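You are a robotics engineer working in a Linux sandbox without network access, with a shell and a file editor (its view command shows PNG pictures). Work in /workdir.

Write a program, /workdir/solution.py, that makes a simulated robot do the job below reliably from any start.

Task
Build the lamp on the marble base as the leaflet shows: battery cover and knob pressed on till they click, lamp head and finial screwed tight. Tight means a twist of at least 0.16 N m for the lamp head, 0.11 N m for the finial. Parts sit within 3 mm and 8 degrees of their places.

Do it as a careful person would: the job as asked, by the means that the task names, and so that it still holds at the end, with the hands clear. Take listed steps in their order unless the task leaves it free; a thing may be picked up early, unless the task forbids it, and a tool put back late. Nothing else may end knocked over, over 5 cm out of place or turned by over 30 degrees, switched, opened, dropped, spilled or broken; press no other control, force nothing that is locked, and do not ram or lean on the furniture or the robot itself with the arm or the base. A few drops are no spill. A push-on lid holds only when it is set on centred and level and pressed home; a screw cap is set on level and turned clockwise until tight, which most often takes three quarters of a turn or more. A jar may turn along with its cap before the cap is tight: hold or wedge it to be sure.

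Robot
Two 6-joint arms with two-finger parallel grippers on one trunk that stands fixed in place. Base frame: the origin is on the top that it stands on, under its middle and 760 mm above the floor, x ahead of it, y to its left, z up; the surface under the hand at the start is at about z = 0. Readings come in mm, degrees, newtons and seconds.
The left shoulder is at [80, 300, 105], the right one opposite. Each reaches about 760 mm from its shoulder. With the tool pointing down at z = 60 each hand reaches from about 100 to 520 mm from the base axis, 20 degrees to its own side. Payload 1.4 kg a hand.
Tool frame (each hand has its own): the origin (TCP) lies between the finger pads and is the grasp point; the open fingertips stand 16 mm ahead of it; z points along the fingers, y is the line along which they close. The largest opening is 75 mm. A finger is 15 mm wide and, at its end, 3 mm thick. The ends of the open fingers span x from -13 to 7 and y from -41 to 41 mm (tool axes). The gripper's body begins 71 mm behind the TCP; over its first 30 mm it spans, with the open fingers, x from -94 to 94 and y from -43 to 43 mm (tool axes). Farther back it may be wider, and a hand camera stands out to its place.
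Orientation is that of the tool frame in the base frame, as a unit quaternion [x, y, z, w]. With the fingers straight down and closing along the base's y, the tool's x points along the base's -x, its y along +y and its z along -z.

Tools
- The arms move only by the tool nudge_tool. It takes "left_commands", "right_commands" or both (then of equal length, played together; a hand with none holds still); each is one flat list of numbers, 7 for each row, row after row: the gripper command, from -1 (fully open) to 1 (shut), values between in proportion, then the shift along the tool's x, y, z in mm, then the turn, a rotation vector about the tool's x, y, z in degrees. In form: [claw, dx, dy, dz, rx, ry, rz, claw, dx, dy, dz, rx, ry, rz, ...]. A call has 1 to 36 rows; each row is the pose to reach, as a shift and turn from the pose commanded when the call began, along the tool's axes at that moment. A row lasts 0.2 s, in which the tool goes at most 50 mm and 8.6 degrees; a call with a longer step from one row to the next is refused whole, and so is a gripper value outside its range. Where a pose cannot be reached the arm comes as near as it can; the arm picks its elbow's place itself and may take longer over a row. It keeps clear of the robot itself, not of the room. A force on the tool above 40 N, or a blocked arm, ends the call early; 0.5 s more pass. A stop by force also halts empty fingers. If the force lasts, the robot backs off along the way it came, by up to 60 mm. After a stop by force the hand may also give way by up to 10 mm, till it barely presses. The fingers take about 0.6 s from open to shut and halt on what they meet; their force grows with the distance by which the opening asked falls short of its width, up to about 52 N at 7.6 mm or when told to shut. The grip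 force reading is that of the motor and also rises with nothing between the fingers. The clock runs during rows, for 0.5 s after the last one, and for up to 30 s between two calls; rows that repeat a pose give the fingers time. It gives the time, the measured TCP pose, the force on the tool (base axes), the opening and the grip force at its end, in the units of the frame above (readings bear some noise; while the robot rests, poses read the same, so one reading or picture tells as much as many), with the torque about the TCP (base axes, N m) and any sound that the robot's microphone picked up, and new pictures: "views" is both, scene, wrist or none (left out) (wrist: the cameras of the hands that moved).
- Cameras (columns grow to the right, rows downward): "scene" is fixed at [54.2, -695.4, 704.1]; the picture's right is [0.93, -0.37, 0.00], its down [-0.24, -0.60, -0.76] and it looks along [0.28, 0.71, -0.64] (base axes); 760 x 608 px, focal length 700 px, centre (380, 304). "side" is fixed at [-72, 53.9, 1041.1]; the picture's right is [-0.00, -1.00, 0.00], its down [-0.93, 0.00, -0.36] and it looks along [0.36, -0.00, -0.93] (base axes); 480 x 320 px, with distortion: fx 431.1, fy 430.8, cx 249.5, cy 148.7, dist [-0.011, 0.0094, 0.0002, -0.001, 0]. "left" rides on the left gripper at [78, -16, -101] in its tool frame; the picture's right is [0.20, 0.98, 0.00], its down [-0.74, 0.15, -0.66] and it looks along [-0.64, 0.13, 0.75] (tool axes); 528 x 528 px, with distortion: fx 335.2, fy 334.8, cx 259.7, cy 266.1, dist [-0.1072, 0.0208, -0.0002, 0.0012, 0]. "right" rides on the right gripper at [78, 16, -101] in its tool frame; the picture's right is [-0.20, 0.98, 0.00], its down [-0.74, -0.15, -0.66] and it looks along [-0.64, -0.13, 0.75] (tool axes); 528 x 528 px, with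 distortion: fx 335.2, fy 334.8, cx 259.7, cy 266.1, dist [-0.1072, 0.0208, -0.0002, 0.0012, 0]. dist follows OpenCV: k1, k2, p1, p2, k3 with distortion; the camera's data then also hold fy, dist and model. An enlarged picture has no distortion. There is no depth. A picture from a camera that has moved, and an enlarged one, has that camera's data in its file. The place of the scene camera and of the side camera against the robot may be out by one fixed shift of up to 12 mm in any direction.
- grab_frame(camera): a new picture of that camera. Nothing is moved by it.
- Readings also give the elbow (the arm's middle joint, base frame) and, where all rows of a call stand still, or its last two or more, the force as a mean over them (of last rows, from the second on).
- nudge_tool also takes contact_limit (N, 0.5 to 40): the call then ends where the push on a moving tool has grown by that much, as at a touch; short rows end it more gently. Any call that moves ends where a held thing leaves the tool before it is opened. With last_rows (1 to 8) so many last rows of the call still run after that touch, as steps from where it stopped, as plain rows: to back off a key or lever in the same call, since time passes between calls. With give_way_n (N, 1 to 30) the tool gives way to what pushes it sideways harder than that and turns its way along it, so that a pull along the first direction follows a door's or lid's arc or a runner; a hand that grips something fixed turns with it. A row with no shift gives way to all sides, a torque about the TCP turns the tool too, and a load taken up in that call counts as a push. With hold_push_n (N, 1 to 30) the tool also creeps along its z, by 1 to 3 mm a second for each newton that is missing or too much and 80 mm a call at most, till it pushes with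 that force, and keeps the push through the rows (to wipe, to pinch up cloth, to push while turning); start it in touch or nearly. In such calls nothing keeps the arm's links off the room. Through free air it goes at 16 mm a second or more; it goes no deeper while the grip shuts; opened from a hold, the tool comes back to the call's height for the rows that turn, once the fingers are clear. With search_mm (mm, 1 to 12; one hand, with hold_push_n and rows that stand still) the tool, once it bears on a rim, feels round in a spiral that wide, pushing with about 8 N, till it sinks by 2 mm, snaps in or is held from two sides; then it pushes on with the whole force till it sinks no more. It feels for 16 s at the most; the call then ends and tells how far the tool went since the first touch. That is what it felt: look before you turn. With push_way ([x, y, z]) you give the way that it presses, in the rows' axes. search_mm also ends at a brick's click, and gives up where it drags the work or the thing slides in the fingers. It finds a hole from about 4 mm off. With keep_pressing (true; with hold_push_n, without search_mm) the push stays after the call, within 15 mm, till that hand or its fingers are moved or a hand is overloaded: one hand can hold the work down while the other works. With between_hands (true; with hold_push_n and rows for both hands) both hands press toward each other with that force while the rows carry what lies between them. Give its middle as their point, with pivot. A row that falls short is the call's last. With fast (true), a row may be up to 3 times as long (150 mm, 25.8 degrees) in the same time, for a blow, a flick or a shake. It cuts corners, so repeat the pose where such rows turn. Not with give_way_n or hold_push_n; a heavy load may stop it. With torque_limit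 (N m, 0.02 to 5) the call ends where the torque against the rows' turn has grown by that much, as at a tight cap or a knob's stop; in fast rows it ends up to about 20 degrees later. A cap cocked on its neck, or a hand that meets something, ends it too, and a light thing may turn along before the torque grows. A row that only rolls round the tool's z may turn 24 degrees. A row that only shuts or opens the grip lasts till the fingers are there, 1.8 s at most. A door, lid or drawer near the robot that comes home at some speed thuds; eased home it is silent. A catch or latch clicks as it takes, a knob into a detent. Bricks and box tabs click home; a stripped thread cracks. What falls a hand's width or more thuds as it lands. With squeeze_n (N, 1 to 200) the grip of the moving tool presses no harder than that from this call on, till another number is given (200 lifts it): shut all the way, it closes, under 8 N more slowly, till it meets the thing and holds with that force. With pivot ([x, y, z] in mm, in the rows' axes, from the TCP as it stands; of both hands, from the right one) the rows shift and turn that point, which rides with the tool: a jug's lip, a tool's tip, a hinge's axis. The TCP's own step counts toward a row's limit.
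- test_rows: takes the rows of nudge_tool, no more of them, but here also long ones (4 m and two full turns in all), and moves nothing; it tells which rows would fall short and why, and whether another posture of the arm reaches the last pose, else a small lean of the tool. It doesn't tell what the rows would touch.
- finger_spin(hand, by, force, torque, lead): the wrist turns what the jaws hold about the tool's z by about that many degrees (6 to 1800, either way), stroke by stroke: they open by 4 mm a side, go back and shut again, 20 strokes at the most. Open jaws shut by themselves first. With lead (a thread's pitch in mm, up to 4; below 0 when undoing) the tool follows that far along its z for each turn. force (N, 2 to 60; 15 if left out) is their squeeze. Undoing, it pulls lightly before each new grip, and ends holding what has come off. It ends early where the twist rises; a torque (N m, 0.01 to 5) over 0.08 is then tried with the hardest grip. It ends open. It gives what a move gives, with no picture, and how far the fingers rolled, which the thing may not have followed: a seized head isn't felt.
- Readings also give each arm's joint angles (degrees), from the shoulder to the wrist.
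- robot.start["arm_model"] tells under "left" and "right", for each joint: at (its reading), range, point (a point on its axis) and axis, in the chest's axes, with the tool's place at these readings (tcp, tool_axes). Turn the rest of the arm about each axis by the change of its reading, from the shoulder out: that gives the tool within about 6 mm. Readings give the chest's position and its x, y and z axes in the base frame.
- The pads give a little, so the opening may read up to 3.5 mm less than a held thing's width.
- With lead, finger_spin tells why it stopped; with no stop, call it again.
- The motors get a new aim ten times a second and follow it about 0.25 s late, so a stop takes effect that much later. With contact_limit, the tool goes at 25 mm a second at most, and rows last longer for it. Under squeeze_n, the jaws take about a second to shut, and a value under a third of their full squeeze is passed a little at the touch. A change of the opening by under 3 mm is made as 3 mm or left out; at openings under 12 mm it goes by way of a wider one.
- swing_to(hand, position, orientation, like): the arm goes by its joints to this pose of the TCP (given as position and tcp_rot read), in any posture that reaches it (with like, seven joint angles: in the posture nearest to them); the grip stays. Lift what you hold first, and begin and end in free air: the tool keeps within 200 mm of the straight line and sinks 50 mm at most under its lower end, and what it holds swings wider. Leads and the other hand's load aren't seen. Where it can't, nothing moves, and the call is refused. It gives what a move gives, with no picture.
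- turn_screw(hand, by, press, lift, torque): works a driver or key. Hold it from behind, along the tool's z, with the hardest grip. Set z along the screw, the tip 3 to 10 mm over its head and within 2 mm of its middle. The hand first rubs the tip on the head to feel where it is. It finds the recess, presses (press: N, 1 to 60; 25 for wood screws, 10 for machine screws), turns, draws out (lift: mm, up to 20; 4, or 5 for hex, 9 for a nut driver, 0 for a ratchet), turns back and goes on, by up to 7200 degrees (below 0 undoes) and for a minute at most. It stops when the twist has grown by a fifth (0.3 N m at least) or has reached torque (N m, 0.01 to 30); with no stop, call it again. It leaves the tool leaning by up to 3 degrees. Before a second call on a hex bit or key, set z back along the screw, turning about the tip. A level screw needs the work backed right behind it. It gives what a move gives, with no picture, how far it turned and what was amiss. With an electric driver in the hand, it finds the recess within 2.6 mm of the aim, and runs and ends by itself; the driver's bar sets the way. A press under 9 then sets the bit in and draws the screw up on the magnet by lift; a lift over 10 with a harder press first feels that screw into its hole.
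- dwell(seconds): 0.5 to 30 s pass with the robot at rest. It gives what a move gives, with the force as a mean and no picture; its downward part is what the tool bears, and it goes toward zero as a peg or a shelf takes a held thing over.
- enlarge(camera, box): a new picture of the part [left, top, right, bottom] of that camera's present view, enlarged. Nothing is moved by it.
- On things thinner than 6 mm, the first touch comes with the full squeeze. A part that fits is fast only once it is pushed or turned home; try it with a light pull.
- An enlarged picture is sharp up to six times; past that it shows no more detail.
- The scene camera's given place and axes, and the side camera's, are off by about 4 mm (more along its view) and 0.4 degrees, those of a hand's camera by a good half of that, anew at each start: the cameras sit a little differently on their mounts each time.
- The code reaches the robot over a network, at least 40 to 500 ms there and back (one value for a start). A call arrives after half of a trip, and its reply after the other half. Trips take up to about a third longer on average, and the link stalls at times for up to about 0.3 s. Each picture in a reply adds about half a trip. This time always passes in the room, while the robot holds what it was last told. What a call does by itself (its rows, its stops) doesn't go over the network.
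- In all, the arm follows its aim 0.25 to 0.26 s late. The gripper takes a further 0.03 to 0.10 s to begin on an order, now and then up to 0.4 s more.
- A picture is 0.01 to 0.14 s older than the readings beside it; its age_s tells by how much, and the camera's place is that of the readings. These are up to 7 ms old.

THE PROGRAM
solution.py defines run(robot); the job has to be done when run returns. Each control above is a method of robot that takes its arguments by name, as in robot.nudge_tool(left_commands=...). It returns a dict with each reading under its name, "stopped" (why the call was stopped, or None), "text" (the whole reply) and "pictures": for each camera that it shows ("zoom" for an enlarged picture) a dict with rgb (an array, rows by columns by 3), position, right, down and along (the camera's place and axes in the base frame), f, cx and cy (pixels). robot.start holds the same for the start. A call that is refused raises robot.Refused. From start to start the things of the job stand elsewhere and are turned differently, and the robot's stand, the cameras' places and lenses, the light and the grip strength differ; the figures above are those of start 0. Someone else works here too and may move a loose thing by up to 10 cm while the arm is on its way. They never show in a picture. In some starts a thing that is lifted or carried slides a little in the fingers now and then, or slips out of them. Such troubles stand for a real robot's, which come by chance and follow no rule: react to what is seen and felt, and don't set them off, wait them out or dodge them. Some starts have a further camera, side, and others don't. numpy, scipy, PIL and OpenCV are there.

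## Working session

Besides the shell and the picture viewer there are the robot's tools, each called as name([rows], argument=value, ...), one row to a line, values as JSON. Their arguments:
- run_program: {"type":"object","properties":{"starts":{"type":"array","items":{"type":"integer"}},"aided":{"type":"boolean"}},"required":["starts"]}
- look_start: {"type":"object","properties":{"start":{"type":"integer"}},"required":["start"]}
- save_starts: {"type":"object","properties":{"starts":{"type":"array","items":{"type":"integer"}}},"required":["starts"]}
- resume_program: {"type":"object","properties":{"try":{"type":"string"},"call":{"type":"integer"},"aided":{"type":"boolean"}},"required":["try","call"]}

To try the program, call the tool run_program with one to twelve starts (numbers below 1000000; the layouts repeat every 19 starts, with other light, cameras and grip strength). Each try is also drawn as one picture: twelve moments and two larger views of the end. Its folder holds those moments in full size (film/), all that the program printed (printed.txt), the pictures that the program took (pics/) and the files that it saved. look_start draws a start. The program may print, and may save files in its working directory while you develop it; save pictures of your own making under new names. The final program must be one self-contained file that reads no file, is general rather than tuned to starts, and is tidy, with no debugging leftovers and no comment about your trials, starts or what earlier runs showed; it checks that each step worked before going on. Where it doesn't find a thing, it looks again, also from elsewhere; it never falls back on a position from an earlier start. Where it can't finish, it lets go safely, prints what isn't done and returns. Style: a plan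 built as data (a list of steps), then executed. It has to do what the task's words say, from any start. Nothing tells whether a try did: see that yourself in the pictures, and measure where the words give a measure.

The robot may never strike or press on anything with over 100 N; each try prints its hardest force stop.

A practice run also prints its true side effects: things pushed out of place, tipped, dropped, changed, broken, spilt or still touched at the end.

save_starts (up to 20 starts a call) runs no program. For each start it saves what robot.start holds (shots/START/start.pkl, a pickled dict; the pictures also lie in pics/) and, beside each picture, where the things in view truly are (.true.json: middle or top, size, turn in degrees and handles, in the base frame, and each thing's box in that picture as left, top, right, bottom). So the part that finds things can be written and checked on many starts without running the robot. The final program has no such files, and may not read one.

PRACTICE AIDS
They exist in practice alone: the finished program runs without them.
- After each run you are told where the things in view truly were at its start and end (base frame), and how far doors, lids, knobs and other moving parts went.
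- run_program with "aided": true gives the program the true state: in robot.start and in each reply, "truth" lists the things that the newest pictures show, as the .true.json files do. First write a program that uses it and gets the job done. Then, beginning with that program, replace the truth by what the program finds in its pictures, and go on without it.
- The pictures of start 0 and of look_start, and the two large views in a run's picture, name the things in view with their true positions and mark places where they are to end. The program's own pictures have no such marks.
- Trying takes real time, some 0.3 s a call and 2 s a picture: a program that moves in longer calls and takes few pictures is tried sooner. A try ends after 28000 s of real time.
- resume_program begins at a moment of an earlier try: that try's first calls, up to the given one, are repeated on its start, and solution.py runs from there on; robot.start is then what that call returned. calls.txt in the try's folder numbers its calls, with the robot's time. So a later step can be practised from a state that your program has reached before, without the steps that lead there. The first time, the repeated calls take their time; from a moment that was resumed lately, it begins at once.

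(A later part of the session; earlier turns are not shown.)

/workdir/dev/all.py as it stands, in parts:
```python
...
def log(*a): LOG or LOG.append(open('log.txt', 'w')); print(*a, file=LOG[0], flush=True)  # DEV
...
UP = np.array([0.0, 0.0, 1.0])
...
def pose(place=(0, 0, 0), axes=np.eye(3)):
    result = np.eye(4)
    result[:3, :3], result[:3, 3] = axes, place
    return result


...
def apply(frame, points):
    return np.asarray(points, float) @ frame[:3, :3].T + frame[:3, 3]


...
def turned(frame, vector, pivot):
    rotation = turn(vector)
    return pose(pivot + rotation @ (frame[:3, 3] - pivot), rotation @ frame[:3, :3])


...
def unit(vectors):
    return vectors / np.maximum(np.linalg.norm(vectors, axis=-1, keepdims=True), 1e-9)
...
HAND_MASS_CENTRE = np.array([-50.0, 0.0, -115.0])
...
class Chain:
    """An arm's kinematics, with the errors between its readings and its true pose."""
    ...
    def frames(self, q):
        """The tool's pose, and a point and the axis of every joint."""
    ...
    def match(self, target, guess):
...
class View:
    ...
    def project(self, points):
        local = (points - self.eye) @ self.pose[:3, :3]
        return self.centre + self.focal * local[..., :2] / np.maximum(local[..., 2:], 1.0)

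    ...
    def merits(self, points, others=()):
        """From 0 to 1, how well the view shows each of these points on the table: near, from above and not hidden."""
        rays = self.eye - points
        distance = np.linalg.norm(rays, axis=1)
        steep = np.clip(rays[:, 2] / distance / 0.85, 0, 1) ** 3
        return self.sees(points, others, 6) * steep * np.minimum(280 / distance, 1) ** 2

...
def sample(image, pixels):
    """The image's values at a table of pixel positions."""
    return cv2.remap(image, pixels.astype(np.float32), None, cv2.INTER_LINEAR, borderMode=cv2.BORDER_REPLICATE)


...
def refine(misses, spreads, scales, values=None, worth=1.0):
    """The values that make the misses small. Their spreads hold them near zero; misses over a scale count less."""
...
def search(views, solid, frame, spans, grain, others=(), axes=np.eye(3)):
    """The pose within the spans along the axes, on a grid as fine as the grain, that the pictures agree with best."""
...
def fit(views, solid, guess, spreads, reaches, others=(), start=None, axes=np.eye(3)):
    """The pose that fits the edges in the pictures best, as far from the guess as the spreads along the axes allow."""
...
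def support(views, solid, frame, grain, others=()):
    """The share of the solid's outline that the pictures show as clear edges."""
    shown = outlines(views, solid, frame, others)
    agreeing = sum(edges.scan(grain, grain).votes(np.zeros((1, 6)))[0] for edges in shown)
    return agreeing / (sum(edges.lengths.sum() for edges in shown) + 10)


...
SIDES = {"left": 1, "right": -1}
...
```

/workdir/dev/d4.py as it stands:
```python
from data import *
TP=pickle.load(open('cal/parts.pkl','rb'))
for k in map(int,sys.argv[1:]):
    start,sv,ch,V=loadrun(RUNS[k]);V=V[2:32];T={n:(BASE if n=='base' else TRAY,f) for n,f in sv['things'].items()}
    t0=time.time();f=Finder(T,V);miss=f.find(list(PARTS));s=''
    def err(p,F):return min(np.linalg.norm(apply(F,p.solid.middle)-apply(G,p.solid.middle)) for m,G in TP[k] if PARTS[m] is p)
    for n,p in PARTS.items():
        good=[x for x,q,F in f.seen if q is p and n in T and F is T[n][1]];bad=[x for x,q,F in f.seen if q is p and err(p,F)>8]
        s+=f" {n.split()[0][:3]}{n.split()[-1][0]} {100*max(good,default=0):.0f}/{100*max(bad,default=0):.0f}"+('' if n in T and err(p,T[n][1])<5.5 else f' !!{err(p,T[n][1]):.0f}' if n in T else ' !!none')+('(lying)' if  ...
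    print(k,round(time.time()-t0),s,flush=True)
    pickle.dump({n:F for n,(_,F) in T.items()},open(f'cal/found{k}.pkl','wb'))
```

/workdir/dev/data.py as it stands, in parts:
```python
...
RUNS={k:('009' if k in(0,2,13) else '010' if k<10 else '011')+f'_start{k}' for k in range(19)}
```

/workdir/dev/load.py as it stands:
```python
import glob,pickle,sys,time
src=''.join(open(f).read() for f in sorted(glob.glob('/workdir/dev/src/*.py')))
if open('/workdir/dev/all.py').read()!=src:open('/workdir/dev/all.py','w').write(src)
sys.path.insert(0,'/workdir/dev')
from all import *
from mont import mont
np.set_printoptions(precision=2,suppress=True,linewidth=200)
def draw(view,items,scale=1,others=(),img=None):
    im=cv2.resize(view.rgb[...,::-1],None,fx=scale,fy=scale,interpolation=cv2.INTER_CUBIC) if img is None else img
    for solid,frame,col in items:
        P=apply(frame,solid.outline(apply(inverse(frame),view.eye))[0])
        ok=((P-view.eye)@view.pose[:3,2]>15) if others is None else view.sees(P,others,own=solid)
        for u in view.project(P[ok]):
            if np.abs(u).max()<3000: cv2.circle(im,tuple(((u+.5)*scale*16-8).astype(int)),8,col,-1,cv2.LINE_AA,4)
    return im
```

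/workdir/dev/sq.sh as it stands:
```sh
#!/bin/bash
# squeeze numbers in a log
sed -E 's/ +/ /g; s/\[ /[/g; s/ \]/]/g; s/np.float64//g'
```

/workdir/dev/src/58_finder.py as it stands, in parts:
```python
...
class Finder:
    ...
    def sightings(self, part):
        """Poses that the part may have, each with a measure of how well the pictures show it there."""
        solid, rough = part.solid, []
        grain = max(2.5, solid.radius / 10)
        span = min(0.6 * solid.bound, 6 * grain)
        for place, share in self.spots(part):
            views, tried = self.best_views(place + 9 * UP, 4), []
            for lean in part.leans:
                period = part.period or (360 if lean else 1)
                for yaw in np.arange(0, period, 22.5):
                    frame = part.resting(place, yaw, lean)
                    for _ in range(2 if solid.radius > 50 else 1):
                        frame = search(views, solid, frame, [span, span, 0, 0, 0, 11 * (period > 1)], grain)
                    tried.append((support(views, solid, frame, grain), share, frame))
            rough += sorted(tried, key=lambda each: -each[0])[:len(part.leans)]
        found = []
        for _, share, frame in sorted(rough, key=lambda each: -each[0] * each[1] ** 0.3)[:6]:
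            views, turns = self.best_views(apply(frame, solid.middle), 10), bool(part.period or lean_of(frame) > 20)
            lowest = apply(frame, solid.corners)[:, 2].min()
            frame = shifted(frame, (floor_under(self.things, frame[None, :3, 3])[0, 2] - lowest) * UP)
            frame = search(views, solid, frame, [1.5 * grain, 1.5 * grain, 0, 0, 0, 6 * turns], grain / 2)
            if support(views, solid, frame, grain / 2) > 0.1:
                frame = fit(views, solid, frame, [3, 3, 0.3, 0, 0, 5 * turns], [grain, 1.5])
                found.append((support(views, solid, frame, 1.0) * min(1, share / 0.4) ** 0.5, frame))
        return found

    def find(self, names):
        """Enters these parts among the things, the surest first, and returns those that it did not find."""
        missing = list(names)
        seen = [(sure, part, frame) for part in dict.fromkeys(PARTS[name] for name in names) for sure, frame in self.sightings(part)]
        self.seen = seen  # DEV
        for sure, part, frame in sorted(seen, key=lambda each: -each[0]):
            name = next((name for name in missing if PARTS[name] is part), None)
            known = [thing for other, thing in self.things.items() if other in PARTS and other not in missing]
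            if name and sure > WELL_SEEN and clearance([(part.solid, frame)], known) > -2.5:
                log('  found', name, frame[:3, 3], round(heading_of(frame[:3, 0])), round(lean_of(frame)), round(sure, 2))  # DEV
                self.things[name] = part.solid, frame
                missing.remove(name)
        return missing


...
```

```bash
cd /workdir/dev && python3 - <<'E'
p='src/58_finder.py';s=open(p).read()
s=s.replace('''                frame = fit(views, solid, frame, [3, 3, 0.3, 0, 0, 5 * turns], [grain, 1.5])
                found.append((support(views, solid, frame, 1.0) * min(1, share / 0.4) ** 0.5, frame))
        return found
''','''                frame = fit(views, solid, frame, [3, 3, 0.4, 0.7, 0.7, 5 * turns], [grain, 2, 1.5])
                found.append((support(views, solid, frame, 1.0) * min(1, share / 0.3) ** 0.4, frame))
        return found

    def by_label(self, part, frame):
        """The pose, of the four that look alike, in which the printed face of the battery is its top."""
        strip = np.array([[x, y, part.solid.height] for x in range(-15, 16) for y in range(-4, 5)])

        def print_share(frame):
            points, printed, seen = apply(frame, strip), 0.1 + 0.03 * frame[2, 2], 1.0
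            for view in self.views:
                weights = view.merits(points) * (unit(view.eye - points) @ frame[:3, 2] > 0.3) / 10
                printed += weights @ (sample(view.rgb, view.project(points)[None])[0, :, 0] > 135)
                seen += weights.sum()
            return printed / seen

        return max((turned(frame, roll * frame[:3, 0], apply(frame, part.solid.middle)) for roll in (0, 90, 180, 270)), key=print_share)
''')
s=s.replace('''                log('  found', name''','''                frame = self.by_label(part, frame) if name == "battery pack" else frame
                log('  found', name''')
open(p,'w').write(s)
p='d4.py';s=open(p).read()
s=s.replace("'(lying)' if","f'(lying {T[n][1][:3,2]@dict(TP[k])[n][:3,2]:.1f})' if")
open(p,'w').write(s)
E
export OMP_NUM_THREADS=1; python3 -c "import load"; (nohup python3 d4.py 0 1 2 3 4 5 6 7 8 > a.txt 2>&1 &) ; (nohup python3 d4.py 9 10 11 12 13 14 15 16 17 18 > b.txt 2>&1 &) ; cat ../runs/012_start6/log.txt | ./sq.sh | cut -c1-200 | head -120
```

```text
 picture 0 left
 picture 1 right
STEP battery pack
 hold left tilt 15 worth -5.63615674602631 -11.426030925591215 yaw 0
 send right 4 163.5 [275.49 -256.49 279.27] lag [0.11 0.26 0.12 -0.18 0.29 0.] F [-0.1, 0.6, -0.1] 74.9 
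 follow short [0. -0.29 0. -0. 0. 0.] ways [0. 1. 0. 0. 0. 0.]
 send left 20 168.5 [273.53 305.88 74.8] lag [0.09 0.56 0.82 -0.46 0.86 1.05] F [2.0, -0.7, 0.2] 36.0 
 follow short [-0.59 0.01 -0.18 -0.69 0.11 0.25] ways [-1. 1. 1. -1. 1. 1.]
 picture 2 left
 locate battery pack [1.07 -2.16 -0.02] [-0. 0. 0.32] support 0.42
 send left 6 170.7 [274.12 302.17 40.53] lag [0.31 0.72 0.77 -0.77 0.18 0.53] F [0.3, 1.4, 1.4] 36.0 
 follow short [-0.19 0.17 -0.14 -0.38 0. -0.39] ways [1. 1. 1. -1. 0. 1.]
 picture 3 left
 locate battery pack [-0.31 0.51 -0.54] [0. 0. 0.25] support 0.57
 settle miss [-1.54 1.32 -5.44 0.22 0.47 -0.01]
 send left 4 172.5 [272.22 303.74 33.22] lag [0.02 0.44 -0.37 0.45 -0.15 0.1] F [-1.1, 0.6, 0.1] 36.0 
 tap [0. 1.06 0.39 -0.44 0.47 0.] gone [-0.02 1.26 0.76 -0.89 0.62 -0.1]
 settle miss [0.52 -0.33 1.85 -0.29 -0.64 0.02]
 send left 4 173.9 [273.32 302.85 35.06] lag [0.18 -0.02 0.05 0.05 0.2 0.11] F [0.0, -0.2, -0.2] 36.0 
 tap [0. -0.52 0. 0. -0.42 0.] gone [-0.18 -0.5 -0.05 -0.05 -0.62 -0.11]
 settle miss [-0.66 0.6 0.02 0. -0.04 0.]
 send left 3 175.2 [273.25 302.82 34.98] lag [-0.11 -0.01 -0.01 0. 0.01 -0.1] F [-0.2, -0.1, 0.0] 21.1 
 gripped battery pack 21.1 0.1
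 send left 7 177.2 [270.32 302.68 73.] lag [-0.11 -1.15 -1.01 0.54 0.16 -0.04] F [0.1, -0.4, -2.3] 19.2 
 follow short [-0. 0.6 0.01 -0.61 0. -0.] ways [0. -1. -1. 1. 0. 0.]
 picture 4 left
 inspect battery pack [-2.67 0.57 4.4] [-0.72 0.22 0.27] held y 0.88 support 0.71
 send left 30 185.8 [385.4 -15.2 289.65] lag [0.45 22.38 8.99 -1.06 -0.4 -0.41] F [-0.8, -0.3, -0.5] 19.2 
 send left 9 188.3 [390.06 -25.25 79.18] lag [0.07 1.34 0.31 -0.28 -0.2 -0.41] F [-0.4, 0.4, -0.2] 19.2 
 follow short [-0.34 0.7 -0.53 -0.72 -0.55 -0.39] ways [1. 1. 1. -1. -1. -1.]
 send right 17 194.5 [425.79 -150.7 157.34] lag [0.38 1.67 -1. -1.22 -1.73 -2.3] F [-3.2, -1.3, -2.5] 74.9 [('right hand out of reach, approached as far as the arm can', 'row 16 (row 16: the arm would
 follow short [-0.12 1.26 0. 0.07 0.98 1.5] ways [1. 1. -1. -1. -1. -1.]
 picture 5 left
 picture 6 right
 anchor [2.2 -3.56 0.62] support 0.57
 anchor [-2.64 -4.16 0.68] support 0.17
 measure [-2.59 -1.64 3.79] [0.84 -1.12 0.08] support [0.32 0.71] off [-3.88 -4.27 30.92]
 settle miss [3.36 4.69 -14.92 -0.04 1.47 0.46]
 send left 4 196.8 [395.5 -19.2 66.2] lag [-0.01 1.06 -0.23 0.2 0.72 0.19] F [-2.3, 2.6, -0.3] 19.2 
 tap [-0.75 1.83 0. -0.2 0.81 -0.31] gone [-1.08 1.55 0.23 -0.4 0.89 -0.5]
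 settle miss [-1.76 -2.18 -1.88 -1.54 0.87 0.09]
 send left 4 198.2 [394.3 -21.1 65.87] lag [-0.05 0.16 0.01 -0.02 -0.69 0.76] F [-3.3, 2.4, -1.8] 19.2 
 tap [0. 0.21 0. 0. -0.86 1.09] gone [0.05 0.05 -0.01 0.02 -0.92 1.1]
 settle miss [-0.34 -0.01 -1.52 -0.93 0.43 -0.67]
 send left 4 199.7 [394.37 -21.24 65.42] lag [-0. 0.07 0.11 -0.07 -0.1 0.08] F [-0.4, 0.1, -0.1] 19.2 
 tap [0. 0.19 0. 0. 0. 0.18] gone [0. 0.12 -0.11 0.07 0.1 0.1]
 settle miss [-0.38 0.1 -1.07 -0.96 0.37 -0.77]
 send left 4 201.1 [394.02 -21.46 65.52] lag [0.04 0.13 0.01 0.01 0.05 -0.01] F [0.7, -1.0, 1.1] 19.2 
 tap [0. 0.12 0. 0. -0.23 -0.51] gone [-0.04 -0.01 -0.01 -0.01 -0.29 -0.5]
 settle miss [0.03 0.39 -1.16 -0.89 0.26 -0.45]
 send left 4 202.6 [393.76 -21.08 65.15] lag [0. 0.13 -0.09 0.01 -0. -0.05] F [-1.0, 0.1, -0.9] 19.2 
 tap [0. 0.13 0. 0. 0. -0.25] gone [-0. -0.01 0.09 -0.01 0. -0.2]
 settle miss [0.32 -0.03 -0.79 -0.99 0.2 -0.26]
 picture 7 left
 picture 8 right
 anchor [1.77 -3.8 0.35] support 0.62
 anchor [-1.49 0.41 -0.03] support 0.25
 measure [0.31 -0.91 -4.51] [0.3 1.08 0.01] support [0.26 0.59] off [-0.11 -0.87 12.27]
 settle miss [0.01 0.87 3.73 -1.29 -0.87 -0.26]
 send left 4 204.7 [392.5 -19.19 65.52] lag [0. -0.45 0.07 -0.3 -0. -0.42] F [0.1, 0.4, 0.4] 19.2 
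 tap [0. -0.47 0. 0.15 0. -0.63] gone [-0. -0.02 -0.07 0.45 0. -1.01]
 settle miss [1.46 -1.25 3.39 -1.8 -1.14 0.72]
 send left 4 206.1 [393.22 -19.88 65.37] lag [-0.02 -0.46 0.01 -0.03 -0.09 -0.11] F [0.4, -0.2, -0.2] 19.2 
 tap [0. -0.43 0. -0.26 0. 0.] gone [0.02 0.03 -0.01 -0.23 0.09 0.11]
 settle miss [0.65 -0.47 3.52 -1.65 -0.99 0.71]
 send left 4 207.6 [393.33 -20.39 65.53] lag [-0.11 -0.43 0.01 0. 0.15 -0.17] F [1.2, -1.7, -0.2] 19.2 
 tap [0. -0.45 0. 0. 0.35 0.53] gone [0.11 -0.01 -0.01 -0. 0.2 0.7]
 settle miss [0.51 0.1 3.36 -1.48 -0.97 0.13]
 send left 4 209.0 [393.21 -20.08 65.62] lag [-0.11 -0.39 -0.04 -0. 0. -0.08] F [-1.2, 1.8, -0.2] 19.2 
 tap [0. -0.42 0. 0. 0. -0.58] gone [0.11 -0.03 0.04 0. -0. -0.5]
 settle miss [0.64 -0.24 3.27 -1.56 -0.97 0.42]
 send left 4 210.5 [393.4 -20.04 65.55] lag [0.01 -0.37 -0.09 0.09 0.05 0.14] F [-1.2, 1.8, -1.6] 19.2 
 tap [0. -0.41 0. 0. 0.15 0.44] gone [-0.01 -0.04 0.09 -0.09 0.1 0.3]
 settle miss [0.4 -0.28 3.33 -1.55 -0.89 0.32]
 send left 4 211.9 [392.71 -19.37 68.07] lag [0. 0.04 -0.22 -0.09 -0. -0.] F [1.4, -1.9, 0.3] 19.2 
 tap [0. -0.42 0. 0. 0. 0.] gone [-0. -0.46 0.22 0.09 0. 0.]
 settle miss [1.02 -0.89 0.81 -1.45 -0.78 0.31]
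 send left 4 213.4 [394.35 -20.95 67.05] lag [0.09 -0.09 -0.29 0.57 0. -0.] F [2.8, -1.0, 0.9] 19.2 
 tap [0. -0.11 0. -0.24 0. 0.] gone [-0.09 -0.02 0.29 -0.81 -0. 0.]
 settle miss [-0.85 0.91 1.79 -1.08 -0.4 0.31]
 send left 4 214.8 [392.31 -18.96 66.99] lag [0.03 -0.23 0.01 -0.4 -0.01 -0.] F [1.4, -1.5, 0.6] 19.2 
 tap [0. -0.24 0. 0.28 0. 0.] gone [-0.03 -0. -0.01 0.69 0.01 0.]
 settle miss [1.47 -1.35 1.89 -1.55 -0.87 0.31]
 send left 4 216.2 [392.34 -18.97 69.84] lag [0.01 0.2 -0.12 -0.27 -0. 0.01] F [-2.0, 2.6, -1.4] 19.2 
 tap [0. -0.24 0. -0.32 0. 0.] gone [-0.01 -0.44 0.12 -0.05 0. -0.01]
 settle miss [1.28 -1.2 -0.98 -1.29 -0.6 0.31]
 send left 4 217.7 [393.59 -20.16 69.81] lag [-0.04 0.1 0. 0.05 0.01 -0.] F [-2.4, 3.0, -1.6] 19.2 
 tap [0. 0.11 0. -0.36 0. 0.] gone [0.04 0.02 -0. -0.41 -0.01 0.]
 settle miss [-0.14 0.17 -4.97 -1.02 -0.31 0.31]
 send left 4 219.1 [393.34 -20.08 60.72] lag [0.02 -0.59 0.01 0. 0.07 0.69] F [2.4, -1.6, 1.5] 19.2 
 tap [0. 0.59 0. 0. 0.18 0.72] gone [-0.02 1.19 -0.01 -0. 0.11 0.8]
 settle miss [0.55 -0.38 4.18 -1.69 -1.08 -0.47]
 send left 4 220.6 [393.79 -20.4 64.74] lag [-0.02 -0.01 0.02 0.02 -0.03 0.1] F [0.6, -0.4, -0.3] 19.2 
 tap [0. -0.52 0. 0. 0. 0.] gone [0.02 -0.51 -0.02 -0.02 0.03 -0.1]
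 settle miss [-0.15 0.16 0.12 -1.33 -0.67 -0.48]
 settle miss [-0.15 0.16 -3.88 -1.33 -0.67 -0.48]
 send left 4 222.0 [393.49 -20.12 60.18] lag [-0.01 -0.1 -0.04 -0.05 0.01 0.01] F [0.6, 0.6, -1.0] 19.2 
 tap [0. 0.47 0. -0.09 0. 0.] gone [0.01 0.57 0.04 -0.04 -0.01 -0.01]
 settle miss [0.4 -0.36 0.72 -1.72 -1.07 -0.48]
 send left 10 224.8 [391.32 -19.63 107.6] lag [-0.06 -1.22 -0.56 0.34 -0.71 -0.82] F [-0.2, -0.8, -0.6] 19.2 
 follow short [-0. 0.52 -0.44 -0.66 -0.04 0.02] ways [0. -1. -1. 1. -1. -1.]
 lowered [-2.18 0.36 54.77] wanted [0. 0. 57.]
 send left 3 226.0 [391.23 -19.54 106.93] lag [-0.05 -0.02 -0.12 0.08 0.02 0.1] F [0.2, -0.3, 0.2] 27.1 
Traceback (most recent call last):
 File "solution.py", line 1410, in run
 log('STEP', PLAN[k].name); b.do(PLAN[k]); snapshot(rig, k + 1)
 ~~~~^^^^^^^^^
 File "solution.py", line 1355, in do
 self.hands.let_go(arm, step.name, self.seat(step, yaw))
 ~~~~~~~~~~~~~~~~~^^^^^^^^^^^^^^^^^^^^^^^^^^^^^^^^^^^^^^
 File "solution.py", line 1220, in let_go
 arm.glide(shifted(arm.tool(), 15 * UP - 35 * arm.tool()[:3, 2]))
 ~~~~~~~~~^^^^^^^^^^^^^^^^^^^^^^^^^^^^^^^^^^^^^^^^^^^^^^^^^^^^^^^
 File "solution.py", line 716, in glide
 raise Trouble(f"the {self.side} arm does not reach {target[:3, 3].round()}")
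<run_path>.Trouble: the left arm does not reach [382. -20. 156.]
```

```bash
cd /workdir/dev && cat > f1.py <<'E'
from data import *
import re
num=lambda s:np.array(s.split(),float)
R=[]
for k in range(19):
    if RUNS[k][:3]=='009':continue
    D=pickle.load(open(f'gold/{k}.pkl','rb'));ch={h:Chain(D['model'][h],pose(D['chest'])) for h in SIDES};L=open('/workdir/runs/'+RUNS[k]+'/log.txt').read().splitlines()
    for i,l in enumerate(L):
        m=re.match(r'\s+picture (\d+)',l)
        if m and 2<=int(m[1])<32 and 'follow' in L[i-1]:
            v=D['views'][int(m[1])-2];lag=num(re.search(r'lag \[(.*?)\]',L[i-2])[1]);ways=num(re.search(r'ways \[(.*?)\]',L[i-1])[1])
            tool,pts,ax=ch[v['side']].frames(v['q']);tq=lambda p:(np.cross(p-pts,-UP)*ax).sum(1)/100
            R.append(np.r_[2*k+(v['side']=='right'),lag,ways,tq(apply(tool,HAND_MASS_CENTRE)),tq(pts[2]),v['q']])
R=np.array(R);g=R[:,0]
for j in range(6):
    for w in(-1,1):
        m=R[:,7+j]==w;y=w*R[m,1+j];t=np.abs(R[m,13+j]);X=np.c_[np.ones(m.sum()),t+1e-6*np.arange(m.sum())*(j>0)]
        if j==1:X=np.c_[X,R[m,19+j]]
        c=refine(lambda c:X@c-y,[3]*X.shape[1],[.5,.3,.2,.2]);r=y-X@c;per=[np.median(r[g[m]==a]) for a in np.unique(g[m])]
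        print(j,w,m.sum(),'lag',np.percentile(y,[10,50,90]),'t',np.percentile(t,[10,50,90]),'coef',c,'mad',np.median(np.abs(r)).round(2),'per-arm sd',np.std(per).round(2))
E
OMP_NUM_THREADS=1 python3 f1.py | ./sq.sh; grep -o "row 16 (.*" ../runs/012_start6/log.txt | cut -c1-300; python3 - <<'E'
import pickle,numpy as np
s=pickle.load(open('/workdir/runs/010_start6/start.pkl','rb'));m=s['arm_model']['left']
for k in m:print(k,np.round(m[k],2).tolist())
E
```

```text
0 -1 200 lag [0.19 0.42 0.69] t [0. 0. 0.] coef [0.43 0.] mad 0.12 per-arm sd 0.11
0 1 280 lag [0.22 0.43 0.68] t [0. 0. 0.] coef [0.44 0.] mad 0.12 per-arm sd 0.09
1 -1 210 lag [0.29 0.66 1.06] t [1.15 1.88 2.55] coef [0.65 0.14 0.3] mad 0.11 per-arm sd 0.08
1 1 265 lag [0.43 0.69 1.19] t [1.92 2.35 3.98] coef [-0.01 0.3 0.04] mad 0.11 per-arm sd 0.08
2 -1 240 lag [0.86 1.19 1.52] t [2.6 2.72 2.97] coef [0.38 0.29] mad 0.15 per-arm sd 0.12
2 1 234 lag [0.59 0.85 1.1] t [2.6 2.76 2.95] coef [0.75 0.03] mad 0.13 per-arm sd 0.1
3 -1 179 lag [0.51 0.83 1.13] t [0.12 0.36 0.91] coef [0.64 0.47] mad 0.14 per-arm sd 0.11
3 1 290 lag [0.44 0.77 1.1] t [0.11 0.31 0.68] coef [0.61 0.47] mad 0.13 per-arm sd 0.12
4 -1 228 lag [0.58 0.86 1.23] t [0.03 0.09 0.35] coef [0.65 1.55] mad 0.13 per-arm sd 0.13
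4 1 240 lag [0.59 0.81 1.1] t [0.01 0.1 0.2] coef [0.69 1.16] mad 0.12 per-arm sd 0.1
5 -1 229 lag [0.52 0.82 1.07] t [0. 0. 0.01] coef [0.81 1.] mad 0.13 per-arm sd 0.11
5 1 250 lag [0.51 0.8 1.09] t [0. 0. 0.02] coef [0.79 -1.27] mad 0.15 per-arm sd 0.13
row 16 (row 16: the arm would meet the other arm; short by 5.0 mm and 1.0 degrees)')] 
at [0.53, 25.23, 0.0, 76.59, 78.78, 89.23, 0.99]
range [[-148.0, 173.0], [-88.0, 118.0], [0.0, 0.0], [2.0, 175.0], [-88.0, 88.0], [2.0, 178.0], [-118.0, 118.0]]
point [[60.0, 300.0, -40.9], [80.0, 299.8, 0.0], [80.0, 299.8, 0.0], [192.5, 298.8, 238.8], [444.6, 296.4, 247.4], [483.3, 296.1, 173.0], [443.5, 296.0, 138.1]]
axis [[0.0, 0.0, -1.0], [0.01, 1.0, 0.0], [0.0, 0.0, 0.0], [0.01, 1.0, 0.0], [0.01, 1.0, 0.0], [1.0, -0.01, -0.01], [0.01, 0.01, 1.0]]Traceback (most recent call last):
  File "<stdin>", line 3, in <module>
    return _wrapfunc(a, 'round', decimals=decimals, out=out)
    return _wrapit(obj, method, *args, **kwds)
    result = getattr(arr, method)(*args, **kwds)
numpy._core._exceptions._UFuncOutputCastingError: Cannot cast ufunc 'multiply' output from dtype('float64') to dtype('bool') with casting rule 'same_kind'
```

```bash
cd /workdir/dev && cat >> f1.py <<'E'
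m=R[:,8]!=0;w=R[m,8];y=w*R[m,2]
for a in(0,.4,.7,1,1.4,2):
    t=np.abs(R[m,14]+a*R[m,20]);X=np.c_[np.ones(m.sum()),t,w,w*t];c=refine(lambda c:X@c-y,[3]*4,[.5,.3,.2,.2]);print('j2',a,c,np.mean(np.abs(y-X@c)).round(3),np.percentile(t,[10,50,90]))
E
OMP_NUM_THREADS=1 python3 f1.py | grep j2 | ./sq.sh; cat a.txt b.txt
```

```text
j2 0 [-0.18 0.4 0.07 -0.07] 0.134 [1.75 2.02 3.59]
j2 0.4 [0.14 0.28 0. -0.04] 0.133 [1.37 1.77 3.89]
j2 0.7 [0.27 0.24 -0.01 -0.04] 0.134 [1.06 1.6 4.13]
j2 1 [0.36 0.2 -0.02 -0.03] 0.144 [0.76 1.42 4.36]
j2 1.4 [0.47 0.14 -0.05 -0.01] 0.157 [0.39 1.38 4.67]
j2 2 [0.56 0.07 -0.06 0.04] 0.176 [0.14 1.28 5.14]
0 71  batp 0/34 dimk 70/28 batc 80/32 colf 86/39 cleb 50/27 ambb 66/0 greb 59/0 firr 82/50 secr 72/50 thir 70/50 redb 76/39 lamh 73/28 dift 77/22 laml 76/0 finf 63/57
9 77  batp 0/33 dimk 58/31 batc 73/34 colf 76/37 cleb 52/28 ambb 67/0 greb 59/0 firr 81/53 secr 80/53 thir 77/53 redb 73/43 lamh 61/33 dift 74/24 laml 73/0 finf 64/54
```

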